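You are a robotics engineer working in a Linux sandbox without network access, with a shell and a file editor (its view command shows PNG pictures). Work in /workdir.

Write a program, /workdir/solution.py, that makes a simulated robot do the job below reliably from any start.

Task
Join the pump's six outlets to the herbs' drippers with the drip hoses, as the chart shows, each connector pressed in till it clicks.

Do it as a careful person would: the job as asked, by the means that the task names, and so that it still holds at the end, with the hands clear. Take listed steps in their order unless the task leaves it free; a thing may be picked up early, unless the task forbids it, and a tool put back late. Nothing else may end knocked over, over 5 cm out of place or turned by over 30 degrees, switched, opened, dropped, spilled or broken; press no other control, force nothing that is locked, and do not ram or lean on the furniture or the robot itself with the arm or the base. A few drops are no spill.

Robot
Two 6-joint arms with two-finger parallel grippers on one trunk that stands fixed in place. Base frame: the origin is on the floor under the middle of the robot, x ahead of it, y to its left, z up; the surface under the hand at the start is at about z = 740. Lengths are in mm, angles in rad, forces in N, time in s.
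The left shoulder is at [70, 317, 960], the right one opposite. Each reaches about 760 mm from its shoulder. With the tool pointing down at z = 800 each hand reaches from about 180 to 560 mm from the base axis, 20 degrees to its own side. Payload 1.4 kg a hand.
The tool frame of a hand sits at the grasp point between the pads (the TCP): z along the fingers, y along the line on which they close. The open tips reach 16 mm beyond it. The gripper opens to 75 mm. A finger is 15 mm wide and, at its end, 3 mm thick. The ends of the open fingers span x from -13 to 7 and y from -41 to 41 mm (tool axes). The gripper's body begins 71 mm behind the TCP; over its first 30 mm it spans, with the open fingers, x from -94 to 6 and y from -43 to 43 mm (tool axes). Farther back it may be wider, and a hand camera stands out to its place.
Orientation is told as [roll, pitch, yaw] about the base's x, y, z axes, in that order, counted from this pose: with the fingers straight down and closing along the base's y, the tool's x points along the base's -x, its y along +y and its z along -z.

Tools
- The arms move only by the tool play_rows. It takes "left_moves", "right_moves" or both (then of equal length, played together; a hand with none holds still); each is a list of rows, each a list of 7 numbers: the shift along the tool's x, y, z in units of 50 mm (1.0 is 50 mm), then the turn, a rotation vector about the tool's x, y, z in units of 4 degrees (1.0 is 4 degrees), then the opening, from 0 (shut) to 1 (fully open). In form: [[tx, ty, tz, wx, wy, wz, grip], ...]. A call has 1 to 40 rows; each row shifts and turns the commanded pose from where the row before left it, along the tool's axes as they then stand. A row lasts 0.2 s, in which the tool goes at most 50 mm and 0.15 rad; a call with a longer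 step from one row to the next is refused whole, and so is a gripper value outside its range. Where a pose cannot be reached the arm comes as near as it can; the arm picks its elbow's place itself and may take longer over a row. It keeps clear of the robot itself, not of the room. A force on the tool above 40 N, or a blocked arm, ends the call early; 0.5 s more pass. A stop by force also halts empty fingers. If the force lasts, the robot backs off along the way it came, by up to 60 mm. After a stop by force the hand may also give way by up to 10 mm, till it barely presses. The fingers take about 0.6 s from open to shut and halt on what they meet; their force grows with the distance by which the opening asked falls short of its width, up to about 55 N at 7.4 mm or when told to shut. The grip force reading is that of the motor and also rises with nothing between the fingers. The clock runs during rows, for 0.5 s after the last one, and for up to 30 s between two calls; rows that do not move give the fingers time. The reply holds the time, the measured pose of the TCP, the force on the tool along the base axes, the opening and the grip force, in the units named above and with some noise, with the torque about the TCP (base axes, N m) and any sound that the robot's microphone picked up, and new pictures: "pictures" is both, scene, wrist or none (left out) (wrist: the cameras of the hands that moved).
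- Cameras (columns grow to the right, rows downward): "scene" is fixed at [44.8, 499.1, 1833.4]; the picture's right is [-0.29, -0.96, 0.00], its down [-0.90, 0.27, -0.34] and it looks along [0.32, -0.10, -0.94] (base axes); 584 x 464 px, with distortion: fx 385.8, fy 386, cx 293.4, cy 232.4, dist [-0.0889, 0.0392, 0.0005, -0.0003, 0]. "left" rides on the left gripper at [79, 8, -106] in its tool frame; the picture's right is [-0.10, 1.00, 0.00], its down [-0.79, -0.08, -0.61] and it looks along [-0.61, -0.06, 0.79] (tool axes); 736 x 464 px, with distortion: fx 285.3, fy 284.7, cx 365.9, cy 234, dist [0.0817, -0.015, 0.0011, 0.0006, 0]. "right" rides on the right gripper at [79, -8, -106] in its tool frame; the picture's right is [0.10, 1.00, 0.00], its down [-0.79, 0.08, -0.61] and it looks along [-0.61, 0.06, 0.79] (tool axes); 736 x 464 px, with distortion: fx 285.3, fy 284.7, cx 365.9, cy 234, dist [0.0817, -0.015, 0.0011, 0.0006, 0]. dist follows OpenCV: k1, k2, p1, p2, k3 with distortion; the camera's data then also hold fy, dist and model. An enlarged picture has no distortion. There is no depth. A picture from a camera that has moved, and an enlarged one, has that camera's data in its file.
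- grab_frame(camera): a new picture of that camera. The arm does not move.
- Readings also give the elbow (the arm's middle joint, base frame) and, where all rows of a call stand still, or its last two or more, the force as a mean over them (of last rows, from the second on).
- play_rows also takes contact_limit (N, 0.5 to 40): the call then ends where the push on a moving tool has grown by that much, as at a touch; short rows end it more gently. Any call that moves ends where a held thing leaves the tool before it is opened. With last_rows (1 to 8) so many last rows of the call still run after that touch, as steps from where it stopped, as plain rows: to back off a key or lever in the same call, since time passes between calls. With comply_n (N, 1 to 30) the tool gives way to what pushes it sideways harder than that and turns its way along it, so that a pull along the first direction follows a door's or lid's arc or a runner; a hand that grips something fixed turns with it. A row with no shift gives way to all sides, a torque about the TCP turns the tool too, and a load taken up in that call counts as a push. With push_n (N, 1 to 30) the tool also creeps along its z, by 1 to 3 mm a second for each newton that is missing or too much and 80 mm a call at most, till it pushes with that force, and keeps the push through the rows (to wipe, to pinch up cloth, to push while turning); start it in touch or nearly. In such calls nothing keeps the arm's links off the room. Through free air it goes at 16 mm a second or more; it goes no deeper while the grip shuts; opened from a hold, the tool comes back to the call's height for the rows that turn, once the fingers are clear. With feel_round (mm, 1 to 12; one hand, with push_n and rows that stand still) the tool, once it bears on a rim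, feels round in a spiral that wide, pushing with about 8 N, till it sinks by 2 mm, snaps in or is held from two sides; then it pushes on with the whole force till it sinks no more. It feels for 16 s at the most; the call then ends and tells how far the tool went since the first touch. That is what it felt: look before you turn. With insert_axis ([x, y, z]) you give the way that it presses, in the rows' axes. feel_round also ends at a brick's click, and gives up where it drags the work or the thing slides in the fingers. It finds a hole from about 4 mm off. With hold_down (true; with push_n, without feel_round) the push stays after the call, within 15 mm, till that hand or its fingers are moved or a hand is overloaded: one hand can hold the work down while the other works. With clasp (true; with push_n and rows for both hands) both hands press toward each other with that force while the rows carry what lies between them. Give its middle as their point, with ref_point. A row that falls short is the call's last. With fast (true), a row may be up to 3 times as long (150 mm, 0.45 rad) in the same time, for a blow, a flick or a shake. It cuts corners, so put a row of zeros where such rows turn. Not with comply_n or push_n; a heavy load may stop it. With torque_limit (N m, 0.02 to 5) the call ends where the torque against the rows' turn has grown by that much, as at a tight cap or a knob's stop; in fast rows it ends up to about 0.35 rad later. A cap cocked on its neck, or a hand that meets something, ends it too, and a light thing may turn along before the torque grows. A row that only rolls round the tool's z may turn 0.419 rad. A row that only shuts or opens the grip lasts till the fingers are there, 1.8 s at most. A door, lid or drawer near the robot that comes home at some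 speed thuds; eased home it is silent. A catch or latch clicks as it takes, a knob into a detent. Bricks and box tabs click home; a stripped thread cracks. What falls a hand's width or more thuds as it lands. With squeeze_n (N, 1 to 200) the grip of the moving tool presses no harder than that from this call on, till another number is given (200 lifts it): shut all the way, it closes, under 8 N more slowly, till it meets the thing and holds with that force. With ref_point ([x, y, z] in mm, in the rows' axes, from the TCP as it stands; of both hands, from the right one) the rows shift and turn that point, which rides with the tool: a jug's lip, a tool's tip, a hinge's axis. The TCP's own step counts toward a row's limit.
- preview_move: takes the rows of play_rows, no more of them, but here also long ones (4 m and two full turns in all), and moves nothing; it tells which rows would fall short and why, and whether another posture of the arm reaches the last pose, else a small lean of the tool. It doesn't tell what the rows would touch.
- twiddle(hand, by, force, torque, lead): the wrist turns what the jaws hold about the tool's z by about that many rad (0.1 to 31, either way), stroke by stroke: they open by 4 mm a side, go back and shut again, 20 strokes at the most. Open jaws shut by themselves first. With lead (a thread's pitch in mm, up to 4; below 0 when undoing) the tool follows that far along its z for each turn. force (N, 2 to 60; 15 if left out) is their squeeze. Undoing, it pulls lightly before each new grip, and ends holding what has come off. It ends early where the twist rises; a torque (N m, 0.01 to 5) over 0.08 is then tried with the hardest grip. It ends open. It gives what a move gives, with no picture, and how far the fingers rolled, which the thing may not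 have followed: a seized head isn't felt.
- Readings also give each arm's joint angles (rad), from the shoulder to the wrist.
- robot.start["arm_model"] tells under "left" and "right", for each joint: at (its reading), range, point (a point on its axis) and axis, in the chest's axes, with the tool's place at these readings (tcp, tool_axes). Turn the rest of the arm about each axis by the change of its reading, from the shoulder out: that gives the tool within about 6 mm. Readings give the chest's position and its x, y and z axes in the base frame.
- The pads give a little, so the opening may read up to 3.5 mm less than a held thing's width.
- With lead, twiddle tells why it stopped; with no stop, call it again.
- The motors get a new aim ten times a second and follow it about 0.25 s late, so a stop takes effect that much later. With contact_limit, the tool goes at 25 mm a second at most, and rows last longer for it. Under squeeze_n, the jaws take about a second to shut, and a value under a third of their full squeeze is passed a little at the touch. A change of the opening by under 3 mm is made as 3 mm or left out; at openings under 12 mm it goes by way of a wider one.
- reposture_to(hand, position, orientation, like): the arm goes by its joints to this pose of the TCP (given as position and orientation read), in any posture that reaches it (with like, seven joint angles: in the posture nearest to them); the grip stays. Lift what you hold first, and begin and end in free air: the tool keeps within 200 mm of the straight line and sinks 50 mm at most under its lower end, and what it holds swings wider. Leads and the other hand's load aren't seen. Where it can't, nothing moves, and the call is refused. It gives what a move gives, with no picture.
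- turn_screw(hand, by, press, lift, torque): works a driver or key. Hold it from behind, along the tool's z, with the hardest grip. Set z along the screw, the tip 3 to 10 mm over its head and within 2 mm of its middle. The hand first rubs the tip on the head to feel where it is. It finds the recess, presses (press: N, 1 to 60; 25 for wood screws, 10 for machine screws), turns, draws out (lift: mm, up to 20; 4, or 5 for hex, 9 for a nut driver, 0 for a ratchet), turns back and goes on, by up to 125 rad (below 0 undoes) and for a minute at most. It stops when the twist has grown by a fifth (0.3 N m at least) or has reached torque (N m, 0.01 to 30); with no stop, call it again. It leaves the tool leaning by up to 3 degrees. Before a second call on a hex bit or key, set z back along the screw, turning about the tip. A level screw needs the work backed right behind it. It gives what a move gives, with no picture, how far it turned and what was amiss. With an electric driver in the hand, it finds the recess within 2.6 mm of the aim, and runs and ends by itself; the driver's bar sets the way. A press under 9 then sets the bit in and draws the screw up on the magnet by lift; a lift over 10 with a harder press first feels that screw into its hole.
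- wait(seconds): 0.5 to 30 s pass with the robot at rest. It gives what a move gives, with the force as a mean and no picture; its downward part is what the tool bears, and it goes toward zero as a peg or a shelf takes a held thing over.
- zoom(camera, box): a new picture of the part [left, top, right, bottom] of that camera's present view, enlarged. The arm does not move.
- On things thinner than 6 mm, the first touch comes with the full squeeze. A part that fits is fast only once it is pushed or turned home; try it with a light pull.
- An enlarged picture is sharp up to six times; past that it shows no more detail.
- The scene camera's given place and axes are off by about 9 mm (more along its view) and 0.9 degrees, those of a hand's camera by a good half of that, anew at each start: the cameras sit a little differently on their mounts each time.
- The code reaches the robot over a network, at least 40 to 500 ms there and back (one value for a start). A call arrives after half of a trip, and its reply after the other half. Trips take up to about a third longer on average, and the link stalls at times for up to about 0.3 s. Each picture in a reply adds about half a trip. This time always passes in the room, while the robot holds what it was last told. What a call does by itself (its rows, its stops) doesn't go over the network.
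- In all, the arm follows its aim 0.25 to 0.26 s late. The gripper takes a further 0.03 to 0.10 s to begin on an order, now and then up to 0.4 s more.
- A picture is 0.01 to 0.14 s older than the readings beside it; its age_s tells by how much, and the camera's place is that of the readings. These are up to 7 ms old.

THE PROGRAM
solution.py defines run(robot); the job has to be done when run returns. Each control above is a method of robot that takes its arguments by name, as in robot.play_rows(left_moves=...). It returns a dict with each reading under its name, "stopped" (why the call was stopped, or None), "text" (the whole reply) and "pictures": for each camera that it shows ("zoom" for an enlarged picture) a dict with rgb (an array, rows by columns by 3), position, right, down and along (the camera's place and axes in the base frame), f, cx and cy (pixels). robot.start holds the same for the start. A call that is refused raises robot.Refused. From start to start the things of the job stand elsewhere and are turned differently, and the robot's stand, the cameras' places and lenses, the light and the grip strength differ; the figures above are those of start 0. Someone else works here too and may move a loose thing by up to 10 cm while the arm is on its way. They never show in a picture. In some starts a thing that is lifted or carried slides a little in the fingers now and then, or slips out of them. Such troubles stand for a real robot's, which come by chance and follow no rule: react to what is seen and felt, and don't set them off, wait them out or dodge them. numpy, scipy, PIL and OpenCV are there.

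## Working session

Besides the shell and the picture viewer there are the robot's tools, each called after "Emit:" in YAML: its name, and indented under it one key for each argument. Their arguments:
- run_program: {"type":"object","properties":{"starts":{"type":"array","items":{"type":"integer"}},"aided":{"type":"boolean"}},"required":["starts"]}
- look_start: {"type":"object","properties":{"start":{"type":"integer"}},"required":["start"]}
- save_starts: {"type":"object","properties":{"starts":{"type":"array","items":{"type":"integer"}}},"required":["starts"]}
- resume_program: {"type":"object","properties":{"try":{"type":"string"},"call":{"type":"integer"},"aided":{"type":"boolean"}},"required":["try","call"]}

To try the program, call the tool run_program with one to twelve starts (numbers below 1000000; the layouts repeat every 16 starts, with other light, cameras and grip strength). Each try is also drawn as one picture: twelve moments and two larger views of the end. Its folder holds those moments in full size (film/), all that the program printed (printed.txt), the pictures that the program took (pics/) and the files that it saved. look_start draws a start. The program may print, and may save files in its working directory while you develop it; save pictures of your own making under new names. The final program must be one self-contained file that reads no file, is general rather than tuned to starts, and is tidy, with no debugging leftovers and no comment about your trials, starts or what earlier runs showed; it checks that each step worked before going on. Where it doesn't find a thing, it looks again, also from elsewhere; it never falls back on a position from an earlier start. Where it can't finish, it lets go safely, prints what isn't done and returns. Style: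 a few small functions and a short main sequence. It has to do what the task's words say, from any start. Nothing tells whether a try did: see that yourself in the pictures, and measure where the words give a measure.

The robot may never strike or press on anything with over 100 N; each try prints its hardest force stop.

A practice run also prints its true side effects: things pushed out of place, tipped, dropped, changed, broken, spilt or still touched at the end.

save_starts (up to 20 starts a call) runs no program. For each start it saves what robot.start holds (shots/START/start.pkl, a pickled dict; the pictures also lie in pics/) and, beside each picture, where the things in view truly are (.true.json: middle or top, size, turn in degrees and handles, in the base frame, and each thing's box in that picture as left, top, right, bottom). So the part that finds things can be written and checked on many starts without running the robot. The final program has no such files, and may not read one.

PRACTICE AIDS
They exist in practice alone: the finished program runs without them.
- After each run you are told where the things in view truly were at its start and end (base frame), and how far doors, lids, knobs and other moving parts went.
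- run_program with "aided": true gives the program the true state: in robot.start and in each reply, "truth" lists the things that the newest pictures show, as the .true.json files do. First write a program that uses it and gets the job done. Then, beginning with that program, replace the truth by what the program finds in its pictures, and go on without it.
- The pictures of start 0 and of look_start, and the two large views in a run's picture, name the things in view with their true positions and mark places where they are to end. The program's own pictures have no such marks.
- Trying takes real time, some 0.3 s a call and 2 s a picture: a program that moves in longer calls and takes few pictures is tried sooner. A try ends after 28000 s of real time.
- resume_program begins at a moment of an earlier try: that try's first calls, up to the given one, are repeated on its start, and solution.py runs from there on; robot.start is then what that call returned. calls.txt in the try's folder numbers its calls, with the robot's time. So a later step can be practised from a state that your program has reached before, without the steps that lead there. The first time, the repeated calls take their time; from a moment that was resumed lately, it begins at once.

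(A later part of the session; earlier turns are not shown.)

```bash
cd /workdir && cat dev/arm.py dev/vis.py dev/dbg.py
```

```text
from contextlib import suppress
from functools import cached_property
from itertools import product

import cv2
import numpy as np
from scipy.ndimage import gaussian_filter1d
from scipy.optimize import least_squares, linear_sum_assignment
from scipy.spatial.transform import Rotation as Rot

UP = np.array([0.0, 0.0, 1.0])
DOWN = np.diag([-1.0, 1.0, -1.0])
CAMERA = np.array([88.0, 0, -118])
BULK = np.array([CAMERA, (-94, 43, -71), (-94, -43, -71), (6, 43, -71), (6, -43, -71), (-44, 45, -166), (-44, -45, -166)])
TABLE = 740.0
GIRTH = {'pin': (2.4, 5.5), 'rear': (10, 15), 'waist': (1, 17)}
def rv(v): return Rot.from_rotvec(v).as_matrix()
def rlog(R): return Rot.from_matrix(R).as_rotvec()
def unit(v): return np.asarray(v, float) / np.linalg.norm(v)
def above(P, height): return np.r_[P[:2], TABLE + height]
def chance(size): return np.random.uniform(0, size)
def ori(yaw, tilt=0, lean=0):
    """yaw 0: camera toward the robot; tilt>0: camera on top"""
    return Rot.from_euler('ZXY', [yaw, lean, tilt], degrees=True).as_matrix() @ DOWN

class Kin:
    def __init__(s, m, chest):
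        P = np.array(m['point']) + chest; A = np.array(m['axis']); q = np.array(m['at'])
        R = np.array(m['tool_axes']).T
        s.sign = np.sign(A[0, 2]); s.base = np.r_[P[0, :2], P[1, 2]]
        s.r0 = np.linalg.norm(P[1] - s.base)
        W = P[6] + A[6] * (A[6] @ (P[5] - P[6]))
        s.L = [np.linalg.norm(v) for v in (P[3] - P[1], P[4] - P[3], W - P[4])]
        s.crank = q[1] + q[3] - np.arccos((P[4, 2] - P[3, 2]) / s.L[1])
        s.w = R.T @ (W - np.array(m['tcp']) - chest)
        s.lo, s.hi = np.delete(np.array(m['range']), 2, 0).T
    def fk(s, q):
        a = np.array([q[1], q[1] + q[2] - s.crank, q[1] + q[2] + q[3]]); az = s.sign * q[0]
        r = s.r0 + np.sin(a) @ s.L
        R = rv(UP * az) @ Rot.from_euler('YXZ', [a[2], s.sign * (q[4] - np.pi / 2), s.sign * q[5]]).as_matrix()
        return s.base + [r * np.cos(az), r * np.sin(az), np.cos(a) @ s.L] - R @ s.w, R
    def ik(s, p, R):
        W = p + R @ s.w - s.base; az = np.arctan2(W[1], W[0])
        th, ph, ps = Rot.from_matrix(rv(-UP * az) @ R).as_euler('YXZ'); th %= 2 * np.pi
        r, z = np.hypot(*W[:2]) - s.r0 - s.L[2] * np.sin(th), W[2] - s.L[2] * np.cos(th)
        c = (r * r + z * z - s.L[0] ** 2 - s.L[1] ** 2) / (2 * s.L[0] * s.L[1])
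        e = np.arccos(np.clip(c, -1, 1))
        q1 = np.arctan2(r, z) - np.arctan2(s.L[1] * np.sin(e), s.L[0] + s.L[1] * np.cos(e))
        return np.array([s.sign * az, q1, e + s.crank, th - q1 - e - s.crank, np.pi / 2 + s.sign * ph, s.sign * ps])
    def margin(s, p, R):
        q = s.ik(np.asarray(p, float), R)
        return min((q - s.lo).min(), (s.hi - q).min(), q[2] - s.crank - 0.3)


class Trouble(Exception):
    """A step did not work."""


class Arm(Kin):
    def __init__(s, robot, name):
        super().__init__(robot.start['arm_model'][name], np.array(robot.start['chest position']))
        s.robot, s.name = robot, name
        s.read(robot.start); s.p, s.R = s.pm, s.Rm; s.g = s.width
        s.lens = View(robot.start['pictures'].get(name) or robot.grab_frame(camera=name)['pictures'][name])
        s.lens.pos, s.lens.R = s.Rm.T @ (s.lens.pos - s.pm), s.Rm.T @ s.lens.R
        s.offset, s.tint, s.held, s.part, s.heard = np.zeros(3), 1.0, None, None, ''

    def read(s, r):
        s.pm = np.array(r[s.name + '_position']); s.Rm = Rot.from_euler('xyz', r[s.name + '_orientation']).as_matrix() @ DOWN
        s.width = r[s.name + '_grip_width']; s.force = np.array(r[s.name + '_force'])

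    def row(s, p, R):
        row = np.r_[s.R.T @ (p - s.p) / 50, np.degrees(rlog(s.R.T @ R)) / 4, np.clip(s.g / 75, 0, 1)]
        s.p, s.R = p, R
        return row.tolist()

    def take_up_drift(s):
        """Keep the record of the commanded pose near the readings, as small errors add up over many rows."""
        s.p = s.p + np.clip(0.2 * (s.pm - s.p), -1, 1)
        s.R = rv(np.clip(0.2 * rlog(s.Rm @ s.R.T), -0.003, 0.003)) @ s.R

    def within_reach(s, p, R):
        """This pose, with the hand turned as far as it takes to reach it."""
        for _ in range(40):
            q = s.ik(p, R)
            if s.margin(p, R) > 0.02:
                break
            q[3:] = np.clip(q, s.lo + 0.04, s.hi - 0.04)[3:]
            q[3] -= 0.03 * (q[2] < s.crank + 0.32)
            R = s.fk(q)[1]
        return p, R

    def route(s, *stops, step=35):
        """Go through the poses in straight lines, or by the joints where a line is out of reach."""
        poses = [(s.p, s.R)]
        for stop in stops:
            stop = s.within_reach(*stop)
            leg = straight(poses[-1], stop, row_count(poses[-1], stop, step))
            if min(s.margin(*pose) for pose in leg) < 0.02 < s.margin(*stop):
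                a, b = s.ik(*poses[-1]), s.ik(*stop)
                leg = [s.fk(q) for q in np.linspace(a, b, int(np.abs(b - a).sum() / 0.07) + 2)]
            poses += leg
        return play({s: poses[1:]})

    def line(s, p, R=None, step=35):
        return s.route((p, s.R if R is None else R), step=step)

    def room(s, p, R):
        """How far the hand and its camera stay from the robot's own platform and shoulder."""
        x, y, z = (p + BULK @ R.T).T
        return min(np.max([x - 180, z - 890, np.abs(y) - 450], 0).min(), np.hypot(x[0] - s.base[0], y[0] - s.base[1]) - 85)

    def settle(s, p, R=None, step=35, within=0.8):
        s.line(p, R, step)
        for gain in (0, 0.5, 0.5):
            if np.linalg.norm(s.pm - p) < within:
                break
            play({s: [(s.p + gain * (p - s.pm) + 0.15 * k * UP, s.R) for k in (1, 2, 3, 2, 1, 0)]})

    def rise(s, height, step=35):
        s.line(np.r_[s.p[:2], max(s.p[2], TABLE + height)], step=step)

    def clasp(s, face, axis, part):
        """Shut the fingers on this part of a connector."""
        held = s.to_tool(face, axis); LOG('clasp', part, held)
        s.grip(0)
        if not GIRTH[part][0] < s.width < GIRTH[part][1]:
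            raise Trouble(f'the {s.name} hand missed the {part} of a connector')
        s.held, s.part = held, part

    def grip(s, g):
        s.g = g
        if g:
            s.held = None
        return play({s: [(s.p, s.R)] * 2})

    def look(s):
        return View(s.robot.grab_frame(camera=s.name)['pictures'][s.name], s.Rm @ s.offset, s.tint)

    def zoom(s, P, radius):
        X = s.Rm.T @ (P - s.pm) - s.offset
        size = np.array(s.lens.rgb.shape[1::-1])
        half = size * np.clip(radius * s.lens.f[1] / ((X - s.lens.pos) @ s.lens.R[:, 2]) / size[1], 1 / 12, 0.45)
        mid = np.clip(s.lens.project(X), half, size - half)
        r = s.robot.zoom(camera=s.name, box=[int(x) for x in np.r_[mid - half, mid + half]])
        if s.name + '_position' in r: s.read(r)
        return View(r['pictures']['zoom'], s.Rm @ s.offset, s.tint)

    def to_tool(s, face, axis): return s.Rm.T @ (face - s.pm), s.Rm.T @ axis
    def to_base(s, face, axis): return s.pm + s.Rm @ face, s.Rm @ axis


def row_count(a, b, step):
    return int(max(np.linalg.norm(b[0] - a[0]) / step, np.linalg.norm(rlog(a[1].T @ b[1])) / 0.12) - 1e-6) + 1


def straight(a, b, n):
    turn = rlog(a[1].T @ b[1])
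    return [(a[0] + (b[0] - a[0]) * k / n, a[1] @ rv(turn * k / n)) for k in range(1, n + 1)]


def together(goals):
    goals = {hand: hand.within_reach(*goal) for hand, goal in goals.items()}
    n = max(row_count((hand.p, hand.R), goal, 30) for hand, goal in goals.items())
    play({hand: straight((hand.p, hand.R), goal, n) for hand, goal in goals.items()})


def play(plans):
    """Take each hand through its poses; raises Trouble if that is cut short or something is lost on the way."""
    first = next(iter(plans))
    for k in range(0, len(plans[first]), 40):
        reply = first.robot.play_rows(**{hand.name + '_moves': [hand.row(*pose) for pose in poses[k:k + 40]] for hand, poses in plans.items()})
        trouble = reply['stopped']
        for hand in plans:
            hand.read(reply)
            hand.heard += str(reply.get('heard') or '')
            if reply['stopped'] or f'{hand.name} hand out of reach' in reply['text']:
                if np.linalg.norm(hand.pm - hand.p) > 15:
                    trouble = trouble or f'the {hand.name} hand fell short'
                hand.p, hand.R = hand.pm, hand.Rm
            elif np.linalg.norm(hand.p - plans[hand][k][0]) > 60:
                hand.take_up_drift()
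            if hand.held and hand.width < GIRTH[hand.part][0]:
                hand.held, trouble = None, f'a connector slipped from the {hand.name} hand'
        if trouble:
            raise Trouble(trouble)
    return reply


class View:
    """A picture with its camera's place."""

    def __init__(s, pic, shift=0.0, tint=1.0):
        s.tint = tint
        s.rgb = np.ascontiguousarray(pic['rgb'], dtype=np.float32)
        s.pos = np.array(pic['position'], float) + shift
        s.R = Rot.from_matrix(np.array([pic['right'], pic['down'], pic['along']]).T).as_matrix()
        s.f = np.array([pic['f'], pic.get('fy', pic['f'])])
        s.c = np.array([pic['cx'], pic['cy']])
        s.dist = np.array(pic.get('dist', np.zeros(5)), float)

    @cached_property
    def orange(s):
        return orangeness(s.rgb, s.tint)

    def scale(s, P):
        """Pixels per mm at P."""
        return s.f[0] / max((P - s.pos) @ s.R[:, 2], 30)

    def project(s, P):
        X = (np.asarray(P, float) - s.pos) @ s.R
        xy = np.clip(X[..., :2] / np.maximum(X[..., 2:], 1e-3), -50, 50)
        x, y = xy[..., 0], xy[..., 1]
        k1, k2, p1, p2 = s.dist[:4]
        rr = np.minimum(x * x + y * y, 3.0)
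        k = 1 + k1 * rr + k2 * rr * rr + 2 * (p1 * y + p2 * x)
        return np.stack([x * k + p2 * rr, y * k + p1 * rr], -1) * s.f + s.c

    def rays(s, uv):
        xy = ((np.asarray(uv, float) - s.c) / s.f).reshape(-1, 1, 2)
        xy = cv2.undistortPoints(xy, np.eye(3), s.dist).reshape(-1, 2)
        d = np.c_[xy, np.ones(len(xy))] @ s.R.T
        return d / np.linalg.norm(d, axis=1, keepdims=True)

    def on_table(s, rays, height):
        """Where these lines of sight come down to this height over the table."""
        return s.pos + rays * (TABLE + height - s.pos[2]) / rays[..., 2:]

    def sample(s, P, image=None, outside=0.0):
        uv = s.project(P).astype(np.float32)
        return cv2.remap(s.rgb if image is None else image, uv[..., 0], uv[..., 1], cv2.INTER_LINEAR, borderValue=(outside,) * 3)


def blur(image, sigma):
    return cv2.GaussianBlur(np.float32(image), (0, 0), sigma)


def plane(origin, u, v, us, vs):
    """Grid of points: rows go along u, columns along v."""
    return np.asarray(origin, float) + np.multiply.outer(us, u)[:, None] + np.multiply.outer(vs, v)[None]


# ---- development hooks
import time as _time
np.set_printoptions(precision=2, suppress=True, linewidth=200)
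SCENE = []
_N = [0, None, None]
_LOG = open('log.txt', 'w')
def LOG(*a): print(f'[{_N[0]}]', *a, file=_LOG, flush=True)
def DRAW(v, face, axis, o=None):
    if _N[1] is not v: _N[1], _N[2] = v, np.uint8(v.rgb).copy()
    im = _N[2]; u = unit(np.cross(axis, face - v.pos)); w = np.cross(axis, u); A = np.linspace(0, 2 * np.pi, 30)
    for part in SHAPE:
        for a, r in part[[0, -1]]: cv2.polylines(im, [np.int32(v.project(face + a * axis + r * (np.outer(np.cos(A), u) + np.outer(np.sin(A), w))) * 16)], True, (0, 255, 0), 1, cv2.LINE_AA, 4)
        for sg in (1, -1): cv2.polylines(im, [np.int32(v.project([face + a * axis + sg * r * u for a, r in part]) * 16)], False, (0, 255, 0), 1, cv2.LINE_AA, 4)
    if o is not None:
        for p, d in zip(v.project(v.pos + o[0]), o[1]): cv2.circle(im, tuple(map(int, p.round())), 1, (0, 128, 255) if d else (255, 255, 255), -1)
    cv2.imwrite(f'd{_N[0]:04d}.jpg', im[:, :, ::-1])
def RING(v, P, up, r=3.3, col=(0, 255, 255)):
    if _N[1] is not v: _N[1], _N[2] = v, np.uint8(v.rgb).copy()
    u = unit(np.cross(up, P - v.pos)); w = np.cross(up, u); A = np.linspace(0, 2 * np.pi, 30)
    cv2.polylines(_N[2], [np.int32(v.project(P + r * (np.outer(np.cos(A), u) + np.outer(np.sin(A), w))) * 16)], True, col, 1, cv2.LINE_AA, 4)
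    cv2.imwrite(f'd{_N[0]:04d}.jpg', _N[2][:, :, ::-1])
def szoom(robot, P, half=60):
    if not SCENE: SCENE.append(robot.start['pictures'].get('scene') or robot.grab_frame(camera='scene')['pictures']['scene'])
    c = View(SCENE[0]); u, v = c.project(P); h = half * c.f[0] / np.linalg.norm(P - c.pos)
    try: return robot.zoom(camera='scene', box=[int(max(0, u - h * 1.25)), int(max(0, v - h)), int(min(584, u + h * 1.25)), int(min(464, v + h))])
    except robot.Refused as e: print('szoom', e)
def SCN(robot): szoom(robot, np.array([370, 180, 850]), 260)
def WHERE():
    import traceback, sys
    return '>'.join(f.name for f in traceback.extract_tb(sys.exc_info()[2])[1:])
def STATE(left, right, planter):
    import pickle
    pickle.dump(dict(left=(left.offset, left.tint), right=(right.offset, right.tint), planter=planter.__dict__), open('state.pkl', 'wb'))
class Spy:
    def __init__(s, robot): s._r = robot; s.start = robot.start; s.Refused = robot.Refused; s.arms = {}
    def __getattr__(s, name):
        def call(**kw):
            r = getattr(s._r, name)(**kw); _N[0] += 1
            if name == 'play_rows':
                for n in ('left', 'right'):
                    if n + '_moves' in kw and n in s.arms:
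                        a = s.arms[n]; a.read(r)
                        extra = [l for l in r['text'].split('\n') if not l.startswith(('left_', 'right_', 'chest', 'time', 'left joints', 'right joints', 'head pan', 'stops so far')) and l != r['stopped']]
                        LOG(n[0].upper(), 't', r['time'], len(kw[n + '_moves']), 'cmd', a.p.round(1), 'err', (a.pm - a.p).round(1), np.degrees(rlog(a.Rm @ a.R.T)).round(1), 'F', a.force, 'w', a.width, (r['stopped'] or '')[:150], extra or '')
            elif r.get('truth'):
                tt = [(t['centre'], t.get('tilt', 0)) for t in r['truth'] if t['centre'][2] > 755 and 'connector' in t['name']]
                if tt: LOG('   truth', tt)
            return r
        return call
_init = Arm.__init__
def _init2(s, robot, name): _init(s, robot, name); robot.arms[name] = s
Arm.__init__ = _init2
_run = run
def run(robot):
    np.random.seed(1)
    try: _run(Spy(robot))
    except Exception:
        import traceback; LOG(traceback.format_exc()); print(traceback.format_exc().split("\n")[-2][-100:])
```

```bash
cd /workdir && cat dev/con.py dev/tray.py
```

```text
# Rings (place along the axis, radius) of the connector's convex parts; 0 is the body's front face.
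SHAPE = [np.array(part) for part in ([(-24, 6.3), (-23.3, 7), (-0.7, 7), (0, 6.3)],
                                     [(0, 2.5), (8.8, 2.5), (11, 1.7)],
                                     [(-32, 2.8), (-24, 4.0)])]
ANGLES = np.linspace(0, np.pi, 25)


def orangeness(rgb, tint):
    """About 1 on a connector, 0.3 on the table and 0.6 in its shadows. Overexposed red is reckoned from green and blue."""
    r, g, b = cv2.split(blur(rgb, 0.8))
    r += np.clip((r - 245) / 7, 0, 1) * np.clip((242 - g) / 12, 0, 1) * np.maximum(3.1 * g - 2.6 * b - r, 0)
    strength = (r - g) / (tint * np.interp(r, [0, 40, 80, 150, 200, 235, 255], [11, 18, 35, 52, 53, 44, 38]))
    hue = (r - g) / (np.abs(r - b) + 6)
    return np.float32((np.clip(strength / 3.2, 0, 0.55) + np.clip(1.5 * hue - 0.45, 0, 0.55)) * np.clip(9.2 - 10 * hue, 0, 1))


def silhouette(view, face, axis):
    u = unit(np.cross(axis, face - view.pos))
    turn = np.linspace(0, 2 * np.pi, 41)
    ring = np.outer(np.cos(turn), u) + np.outer(np.sin(turn), np.cross(axis, u))
    mask = np.zeros(view.rgb.shape[:2], np.uint8)
    for part in SHAPE:
        uv = view.project(np.vstack([face + s * axis + r * ring for s, r in part]))
        cv2.fillConvexPoly(mask, cv2.convexHull(np.int32(uv * 16)), 1, shift=4)
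    return mask


def edges(view, mask, reach):
    """Rays through the orange edges within reach pixels of the mask's outline, which of them border on something dark,
    and how many places were searched."""
    contours = cv2.findContours(mask, cv2.RETR_EXTERNAL, cv2.CHAIN_APPROX_NONE)[0]
    if not contours:
        return np.zeros((0, 3)), np.zeros(0, bool), 1
    uv = max(contours, key=len)[:, 0].astype(float)
    normal = gaussian_filter1d(uv, 1.5, 0, order=1, mode='wrap')[:, ::-1] * [-1, 1]
    normal /= np.linalg.norm(normal, axis=1, keepdims=True) + 1e-9
    w = int(np.clip(len(uv) / 40, 4, 9))
    uv, normal = uv[::len(uv) // 160 + 1], normal[::len(uv) // 160 + 1]
    t = np.arange(-int(2 * reach) - w, int(2 * reach) + w + 1) / 2
    x, y = np.float32(uv[:, None] + t[:, None] * normal[:, None]).transpose(2, 0, 1)
    level, colour = (cv2.remap(image, x, y, cv2.INTER_LINEAR, borderMode=cv2.BORDER_REPLICATE) for image in (view.orange, view.rgb))
    inner, outer = level[:, :-2 * w], level[:, 2 * w:]
    drop = (np.clip(inner, 0.45, 1.1) - np.clip(outer, 0.45, 1.1)) * (1 - 0.3 * (t[w:-w] / reach) ** 2)
    k, best = np.arange(len(uv)), drop.argmax(1)
    colour = colour[k[:, None], best[:, None] + np.arange(2 * w + 1)]
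    inside, outside = colour[:, :2].mean(1), colour[:, -2:].mean(1)
    share = np.einsum('ijk,ik->ij', colour - outside[:, None], inside - outside) / (((inside - outside) ** 2).sum(1, keepdims=True) + 1)
    uv = uv + normal * (t[best] - 0.25 + np.clip(share, 0, 1).sum(1) / 2)[:, None]
    seen = drop[k, best] > 0.13
    return view.rays(uv)[seen], (outside[:, 0] < 0.45 * inside[:, 0])[seen], len(uv)


def clearance(eye, rays, face, axis):
    """By how much each ray passes outside the connector."""
    cos = rays @ axis
    along = axis - cos[:, None] * rays
    sin = np.linalg.norm(along, axis=1) + 1e-9
    along /= sin[:, None]
    u, v = along @ (eye - face), np.abs(np.cross(rays, along) @ (eye - face))
    reach = np.outer(u, np.cos(ANGLES)) + np.outer(v, np.sin(ANGLES))
    length, girth = np.outer(sin, np.cos(ANGLES)), np.hypot(np.outer(cos, np.cos(ANGLES)), np.sin(ANGLES))
    return np.min([(reach - np.max([s * length + r * girth for s, r in part], 0)).max(1) for part in SHAPE], 0)


def align(view, face, axis, reach):
    """Places within reach mm across the line of sight where the connector matches an orange patch, the best first."""
    mid = face - 11 * axis
    scale = view.scale(mid)
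    k = min(1.0, 1.5 / scale)
    level, mask = (cv2.resize(np.float32(a), None, fx=k, fy=k, interpolation=cv2.INTER_AREA) for a in (np.clip(view.orange - 0.55, 0, 0.35), silhouette(view, face, axis)))
    n = int(reach * scale * k) + 1
    score = cv2.matchTemplate(np.pad(level, n), mask - 0.8 * blur(mask, 4 * scale * k), cv2.TM_CCORR)
    score *= 1 - 0.35 * (np.hypot(*np.mgrid[-n:n + 1, -n:n + 1]) / n)
    peaks = sorted(np.argwhere(score == cv2.dilate(score, np.ones((9, 9)))), key=lambda ij: -score[tuple(ij)])[:4]
    uv = view.project(mid) + (np.array(peaks)[:, ::-1] - n) / k
    return face - mid + view.pos + np.linalg.norm(mid - view.pos) * view.rays(uv)


def fit_connector(view, face, axis, prior, gripped=False):
    """Refine a connector's pose on its outline; also gives the share of the outline that is borne out."""
    scale = view.scale(face)
    noise = max(0.15, 0.5 / scale)
    for reach in (3, 2, 1, 0.5):
        rays, dark, count = edges(view, silhouette(view, face, axis), max(2.0, reach * scale))
        if gripped:
            along = np.cross(rays, np.cross(axis, rays))
            free = np.abs(along @ (view.pos - face) / (along @ axis) + 12.5) > 13.5
            rays, dark, count = rays[free], dark[free], count / 2
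        if len(rays) < 10:
            return face, axis, 0.0
        u = unit(np.cross(axis, face - view.pos))
        moves = np.block([[np.eye(3), np.zeros((3, 3))], [0.5 * u, 0.05 * u], [0.5 * np.cross(axis, u), 0.05 * np.cross(axis, u)]])
        def misfit(x): return np.r_[clearance(view.pos, rays, x[:3], unit(x[3:])), prior(x[:3], unit(x[3:]))]
        x, sigma = np.r_[face, axis], max(noise, reach / 3)
        for _ in range(5):
            r = misfit(x)
            d = r[:len(rays)]
            weight = np.ones(len(r))
            weight[:len(rays)] = np.where(dark & (d < -sigma), 0.2, 0.6) / np.hypot(sigma, d)
            J = np.array([misfit(x + 0.02 * move) - r for move in moves]).T / 0.02
            x = x - np.linalg.lstsq(J * weight[:, None], r * weight, rcond=None)[0] @ moves
        face, axis = x[:3], unit(x[3:])
    view.dbg = (rays, dark)
    return face, axis, np.sum(np.exp(-(d / (2.5 * noise)) ** 2)) / count


def find_fingertips(view, p, R, wood):
    """Where the two fingertips seem to be, in the tool frame, and how thick they seem."""
    xs, tips, thickness = np.arange(-16, 28, 0.1), [], []
    for side in (-1, 1):
        ys = side * np.arange(10, 52, 0.1)
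        grey = view.sample(plane(p + 16 * R[:, 2], R[:, 0], R[:, 1], xs, ys), wood, np.nan)
        low, high = np.nanpercentile(grey, [2, 75])
        dark = cv2.morphologyEx(np.uint8(grey < low + 0.42 * (high - low)), cv2.MORPH_OPEN, np.ones((5, 5)))
        _, label, stats, _ = cv2.connectedComponentsWithStats(dark)
        i, j = np.nonzero(label == 1 + stats[1:, 4].argmax())
        tips.append([xs[i.max()], ys[j[i == i.max() - 15]].mean(), 16])
        thickness.append(np.sum(i == i.max() - 15) / 10)
    return np.array(tips), np.array(thickness)


# Mouths of the six outlets and the six drippers, each from left to right, in the planter's frame (back, left, up).
SOCKETS = np.array([(0, 100 - 40 * k, 0) for k in range(6)] + [(73.5, 165 - 66 * k, 21.5) for k in range(6)])


def find_pump(view):
    """Rough pose of the planter from the row of six dark outlets, and how clear the row is."""
    xs, ys = np.arange(140, 520), np.arange(40, 620)
    grey = blur(np.log(view.sample(plane((0, 0, TABLE + 56), *np.eye(3)[:2], xs, ys)).max(2) + 10), 1.5)
    r = np.hypot(*np.mgrid[-15:16, -15:16])
    spot = cv2.erode(grey, np.uint8(np.abs(r - 14) < 0.6)) - cv2.dilate(grey, np.uint8(r < 5))
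    spot = cv2.dilate(np.clip(spot, 0, 0.4) + 0.05 * spot, np.ones((3, 3)))
    best = 0, None, None
    for yaw in np.radians(np.arange(-30, 31, 1.5)):
        for size in np.arange(0.88, 1.13, 0.03):
            steps = np.int32(np.round(size * SOCKETS[:6] @ rv(yaw * UP).T))
            score = sum(np.roll(spot, -step[:2], (0, 1)) for step in steps) / 6
            i, j = np.unravel_index(score.argmax(), score.shape)
            if score[i, j] > best[0]:
                best = score[i, j], view.pos + ([xs[i], ys[j], TABLE + 56] - view.pos) / size, rv(yaw * UP)
    return best


def top_patch(view, P, R, n, step, hidden=None):
    """The plane through P as seen from above, n steps to each side, and which of it shows."""
    span = np.arange(-n, n + 1) * step
    grid = plane(P, R[:, 0], R[:, 1], span, span)
    hidden = np.zeros(view.rgb.shape[:2]) if hidden is None else hidden
    return np.log(view.sample(grid) + 12), 1 - view.sample(grid, np.float32(hidden), 1)


def correlate(patch, seen, model, disc):
    """Correlation of the model with the patch at each place, over what shows of both."""
    def total(a, b): return cv2.matchTemplate(np.float32(seen * a), np.float32(disc * b), cv2.TM_CCORR).astype(float)
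    count, joint, own, other = total(1, 1) + 1e-3, 0, 0, 0
    for a, b in zip(cv2.split(patch - patch.mean()), cv2.split(model - model.mean())):
        sa, sb = total(a, 1), total(1, b)
        joint, own, other = joint + total(a, b) - sa * sb / count, own + total(a * a, 1) - sa * sa / count, other + total(1, b * b) - sb * sb / count
    return joint / np.sqrt(np.maximum((own + 1e-3 * count) * other, 1e-3)) * np.minimum(1, 1.6 * count / disc.sum())


def summit(score):
    """Place of the map's peak, counted from its middle, and its height."""
    i, j = np.add(np.unravel_index(score[1:-1, 1:-1].argmax(), np.subtract(score.shape, 2)), 1)
    def peak(a): return np.clip((a[0] - a[2]) / min(2 * (a[0] + a[2] - 2 * a[1]), -1e-9), -1, 1) - len(score) // 2
    return np.array([i + peak(score[i - 1:i + 2, j]), j + peak(score[i, j - 1:j + 2]), 0]), score[i, j]


def socket_scores(view, P, R, reach, hidden=None):
    """Map of how well a socket's mouth matches at the places round P, and the map's step."""
    pixel = 1 / view.scale(P)
    step = max(0.12, pixel / 3, reach / 100)
    n = int(6.5 / step)
    patch, seen = top_patch(view, P, R, n + int(reach / step) + 1, step, hidden)
    r = np.hypot(*np.mgrid[-n:n + 1, -n:n + 1]) * step
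    models = [blur(np.where(r < 2.9, 0, np.where(r < 3.65, 1, surround)), 0.9 * pixel / step) for surround in (0.15, 0.85)]
    return np.max([correlate(patch.mean(2), seen, model, r < 6.5) for model in models], 0), step


def find_socket(view, P, R, reach, hidden=None):
    """Middle of the socket's mouth near P, and how well it matches."""
    score, step = socket_scores(view, P, R, reach, hidden)
    place, score = summit(score)
    return P + step * R @ place, score


def best_shift(view, places, R):
    """The shift of the whole planter at which most of its mouths show."""
    shifts = np.mgrid[-15:16, -15:16, -15:16].reshape(3, -1).T
    votes = 0
    for P in places:
        score, step = socket_scores(view, P, R, 30)
        score = np.pad(cv2.dilate(np.clip(score - 0.4, 0, 1) ** 2, np.ones((int(2 / step) | 1,) * 2)), 1)
        sight = R.T @ (P - view.pos)
        seeming = (sight + shifts) * sight[2] / (sight[2] + shifts[:, 2:]) - sight
        i, j, _ = np.clip(np.int32(seeming / step + len(score) / 2), 0, len(score) - 1).T
        votes = votes + score[i, j]
    return R @ shifts[votes.argmax()]


def fit_planter(view, p, R):
    """Refine the planter's pose on the mouths in view; also gives the sockets that agree."""
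    def places(x): return p + x[:3] + SOCKETS @ (rv(x[3:] / 200) @ R).T
    x = np.r_[best_shift(view, places(np.zeros(6)), R), 0, 0, 0]
    for reach in (4, 2):
        marks = [find_socket(view, P, rv(x[3:] / 200) @ R, reach) for P in places(x)]
        seen = np.nonzero([score > 0.55 for _, score in marks])[0]
        rays = np.array([unit(P - view.pos) for P, _ in marks])
        def miss(x): return np.cross(places(x) - view.pos, rays)[seen]
        for scale in (1, 0.3):
            x = least_squares(lambda x: np.r_[miss(x).ravel(), x[:3] / 100, x[3:] / 30], x, loss='cauchy', f_scale=scale).x
    view.dbg = marks, seen, np.linalg.norm(miss(x), axis=1)
    return p + x[:3], rv(x[3:] / 200) @ R, seen[np.linalg.norm(miss(x), axis=1) < 1]


def legend_dots(view, p, R):
    """Colours of the dots beside the numbers 1 to 6 in the chart's legend, and how clearly they show."""
    slope = R @ [np.sin(0.61), 0, np.cos(0.61)]
    chart = view.sample(plane(p + R @ [168, 0, -56], slope, R[:, 1], np.arange(110, -30, -1), np.arange(340, -300, -1)))
    ring = np.float32(np.abs(np.hypot(*np.mgrid[-15:16, -15:16]) - 14) < 1)
    paper, tinge = (cv2.filter2D(image, -1, ring / ring.sum()) for image in (chart.min(2), np.ptp(chart, axis=2)))
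    chart = blur(chart, 3)
    dot = np.sqrt(np.maximum((blur(np.ptp(chart, axis=2), 3) - tinge) * paper, 0)) / 255
    best = 0, None
    for turn, size in product(np.radians(np.arange(-9, 10, 1.5)), np.arange(0.88, 1.13, 0.03)):
        steps = np.int32(np.round(size * np.array([(i, j, 0) for i in (-15.5, 15.5) for j in (-128, 0, 128)]) @ rv(turn * UP)))[:, :2]
        score = np.sort([np.roll(dot, -step, (0, 1)) for step in steps], 0)[1:3].mean(0)[40:-40, 160:-160]
        if score.max() > best[0]:
            best = score.max(), chart[tuple((steps + np.unravel_index(score.argmax(), score.shape) + [40, 160]).T)]
            view.dbg = chart, steps + np.unravel_index(score.argmax(), score.shape) + [40, 160]
    return best


def dripper_colours(view, p, R):
    rim = 6.3 * np.array([toward(a) for a in range(0, 360, 15)])
    return np.median(view.sample(p + (SOCKETS[6:, None] + rim) @ R.T), 1)


def read_chart(view, p, R, drippers):
    """Pairs (outlet, dripper) from the left pot to the right one; None where the chart is not clear."""
    def hue(rgb): return (rgb - rgb.mean(1, keepdims=True)) / (rgb.max(1, keepdims=True) + 10)
    score, dots = legend_dots(view, p, R)
    unlike = np.linalg.norm(hue(drippers)[:, None] - hue(dots), axis=2)
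    pots, outlets = linear_sum_assignment(unlike)
    LOG('chart', score, unlike[pots, outlets], outlets)
    return list(zip(outlets, pots + 6)) if score > 0.12 and unlike[pots, outlets].max() < 0.25 else None


def chart_corner(view, P, R, reach):
    """Where near P the chart's right front corner stands on the table; None if it does not show."""
    span = np.arange(-reach - 20, reach + 21)
    rgb = view.sample(plane(P, R[:, 0], R[:, 1], span, span)) + 1
    tinge, lit = (rgb[..., 0] - rgb[..., 2]) / np.sqrt(rgb[..., 0]), rgb[..., 0] > 0.14 * np.percentile(rgb[..., 0], 75)
    grey = np.float32(lit * np.clip(4 - 5 * tinge / max(np.median(tinge[:reach, :reach]), 1), 0, 1))
    corner = np.full((41, 41), -1 / 800, np.float32)
    corner[:10], corner[10:20, 20:], corner[20:, 20:] = 0, -1 / 300, 1 / 441
    place, score = summit(cv2.matchTemplate(grey, corner, cv2.TM_CCORR))
    LOG('corner', P, place, score); RING(view, P + R @ place, UP)
    return P + R @ place if score > 0.6 else None
```

```bash
cd /workdir; cat dev/ed.py dev/t15.py dev/res.py; cat tr.sh lg.sh mk.sh
```

```text
import re
def sub(f,a,b,n=1):
    f=f'/workdir/dev/{f}.py'; s=open(f).read(); assert a in s,(f,a); open(f,'w').write(s.replace(a,b) if n==0 else s.replace(a,b,n))
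def fn(f,name,new):
    f=f'/workdir/dev/{f}.py'; s=open(f).read()
    i=re.search(r'^(def|class) '+name+r'[(:]',s,re.M).start(); j=re.search(r'\n\n\n|\Z',s[i:]).start()+i
    open(f,'w').write(s[:i]+new.strip('\n')+s[j:]+('' if j<len(s) else '\n') if new else s[:i]+s[j+3:])
__name__='x'
exec(open('/workdir/dev/t14.py').read())
import re
def callpics(d):
    calls=[int(l.split()[0]) for l in open(f'/workdir/runs/{d}/calls.txt') if l.split()[-1] in('zoom',)]
    return dict(zip(calls,pics(d,'zoom')))
def handview(h,f):
    v=View(load(f)); h.Rm=v.R@h.lens.R.T; h.pm=v.pos-h.Rm@h.lens.pos
    return View(load(f),h.Rm@h.offset,h.tint)
def nums(s): return [float(x) for x in re.findall(r'-?\d+\.\d*(?:e-?\d+)?',s)]
if len(sys.argv)>1:
  for s in (3,6,10):
    L,R,pl=setup(s); d=f'027_start{s}'; cp=callpics(d); lines=open(f'/workdir/runs/{d}/log.txt',errors='ignore').read().split('\n'); out=[]
    for i,l in enumerate(lines):
        m=re.match(r'\[(\d+)\] (held|poke rest)',l)
        if not m: continue
        n=int(m[1])
        if m[2]=='held':
            x=nums(l)
            if len(x)<7: continue
            held=np.array(x[:3]),unit(x[3:6]); kind='miss' if 'missed' in lines[i+1] else 'hov'
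        else:
            if nums(l)[2]>-5 or n+1 not in cp: continue
            n+=1; kind='IN'
        v=handview(L,cp[n]); f,a=L.to_base(*held); w=unit(np.cross(a,np.cross(v.pos-f,a)))
        o=v.sample(plane(f+2.2*w,a,np.cross(a,w),np.arange(5,13,1.),np.linspace(-1,1,5)),v.orange).mean(1)
        print(s,n,kind,o.round(1))
import sys,pickle,base64
# res.py RUN body.py : build solution.py that resumes with the state of RUN
st=base64.b64encode(open(f'/workdir/runs/{sys.argv[1]}/state.pkl','rb').read()).decode()
open('/workdir/tmp/res_head.py','w').write(f'''

def revive(robot, lheld=None, rheld=None):
    import pickle, base64
    d = pickle.loads(base64.b64decode("{st}"))
    left, right = Arm(robot, 'left'), Arm(robot, 'right')
    planter = Planter.__new__(Planter); planter.__dict__ = d['planter']; planter.clicked = set()
    for h in (left, right): h.offset, h.tint = d[h.name]
    if lheld: left.held, left.part, left.g = (np.array(lheld[:3]), unit(lheld[3:])), 'rear', 0
    if rheld: right.held, right.part, right.g = (np.array(rheld[:3]), unit(rheld[3:])), 'pin', 0
    return right, left, planter
''')
import os; os.system(f'cd /workdir; ./mk.sh dev/job.py tmp/res_head.py {sys.argv[2]}')
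#!/bin/bash
for d in /workdir/runs/$1_start*; do echo "== ${d##*start}"; grep -a "TROUBLE\|NOCLICK\|leant\|pop\|CAUGHT \[a\|passed its limit" $d/log.txt | sed 's/advance>//; s/cmd.*w [0-9.]* //; s/stopped in row.*passed its limit//; s/(the readings.*measured one//' | cut -c1-130 | uniq -c -f1 | sed 's/^ *1 //; s/^ *//'; done
#!/bin/bash
# lg.sh run [from [to]] : log without plain moves
awk -v a=${2:-0} -v b=${3:-99999} '{ if (match($0,/^\[[0-9]+\]/)) n=substr($0,2,RLENGTH-2)+0; if (n>=a && n<=b) print }' /workdir/runs/$1/log.txt | grep -av "^\[[0-9]*\] [LR] t .*w [0-9.]*  *$" | grep -av "^\[[0-9]*\]    truth" | grep -av "^  \|^\[[0-9]*\]    at\|^$" | sed 's/array//g; s/np.float64//g; s/  */ /g; s/ out of reach, approached as far as the arm can//' | cut -c1-${W:-230}
#!/bin/bash
cd /workdir; cat dev/arm.py dev/vis.py dev/con.py dev/tray.py dev/sk.py "$@" dev/dbg.py > solution.py; python3 -m pyflakes solution.py 2>/dev/null; python3 -c "compile(open('solution.py').read(),'s','exec')"
```

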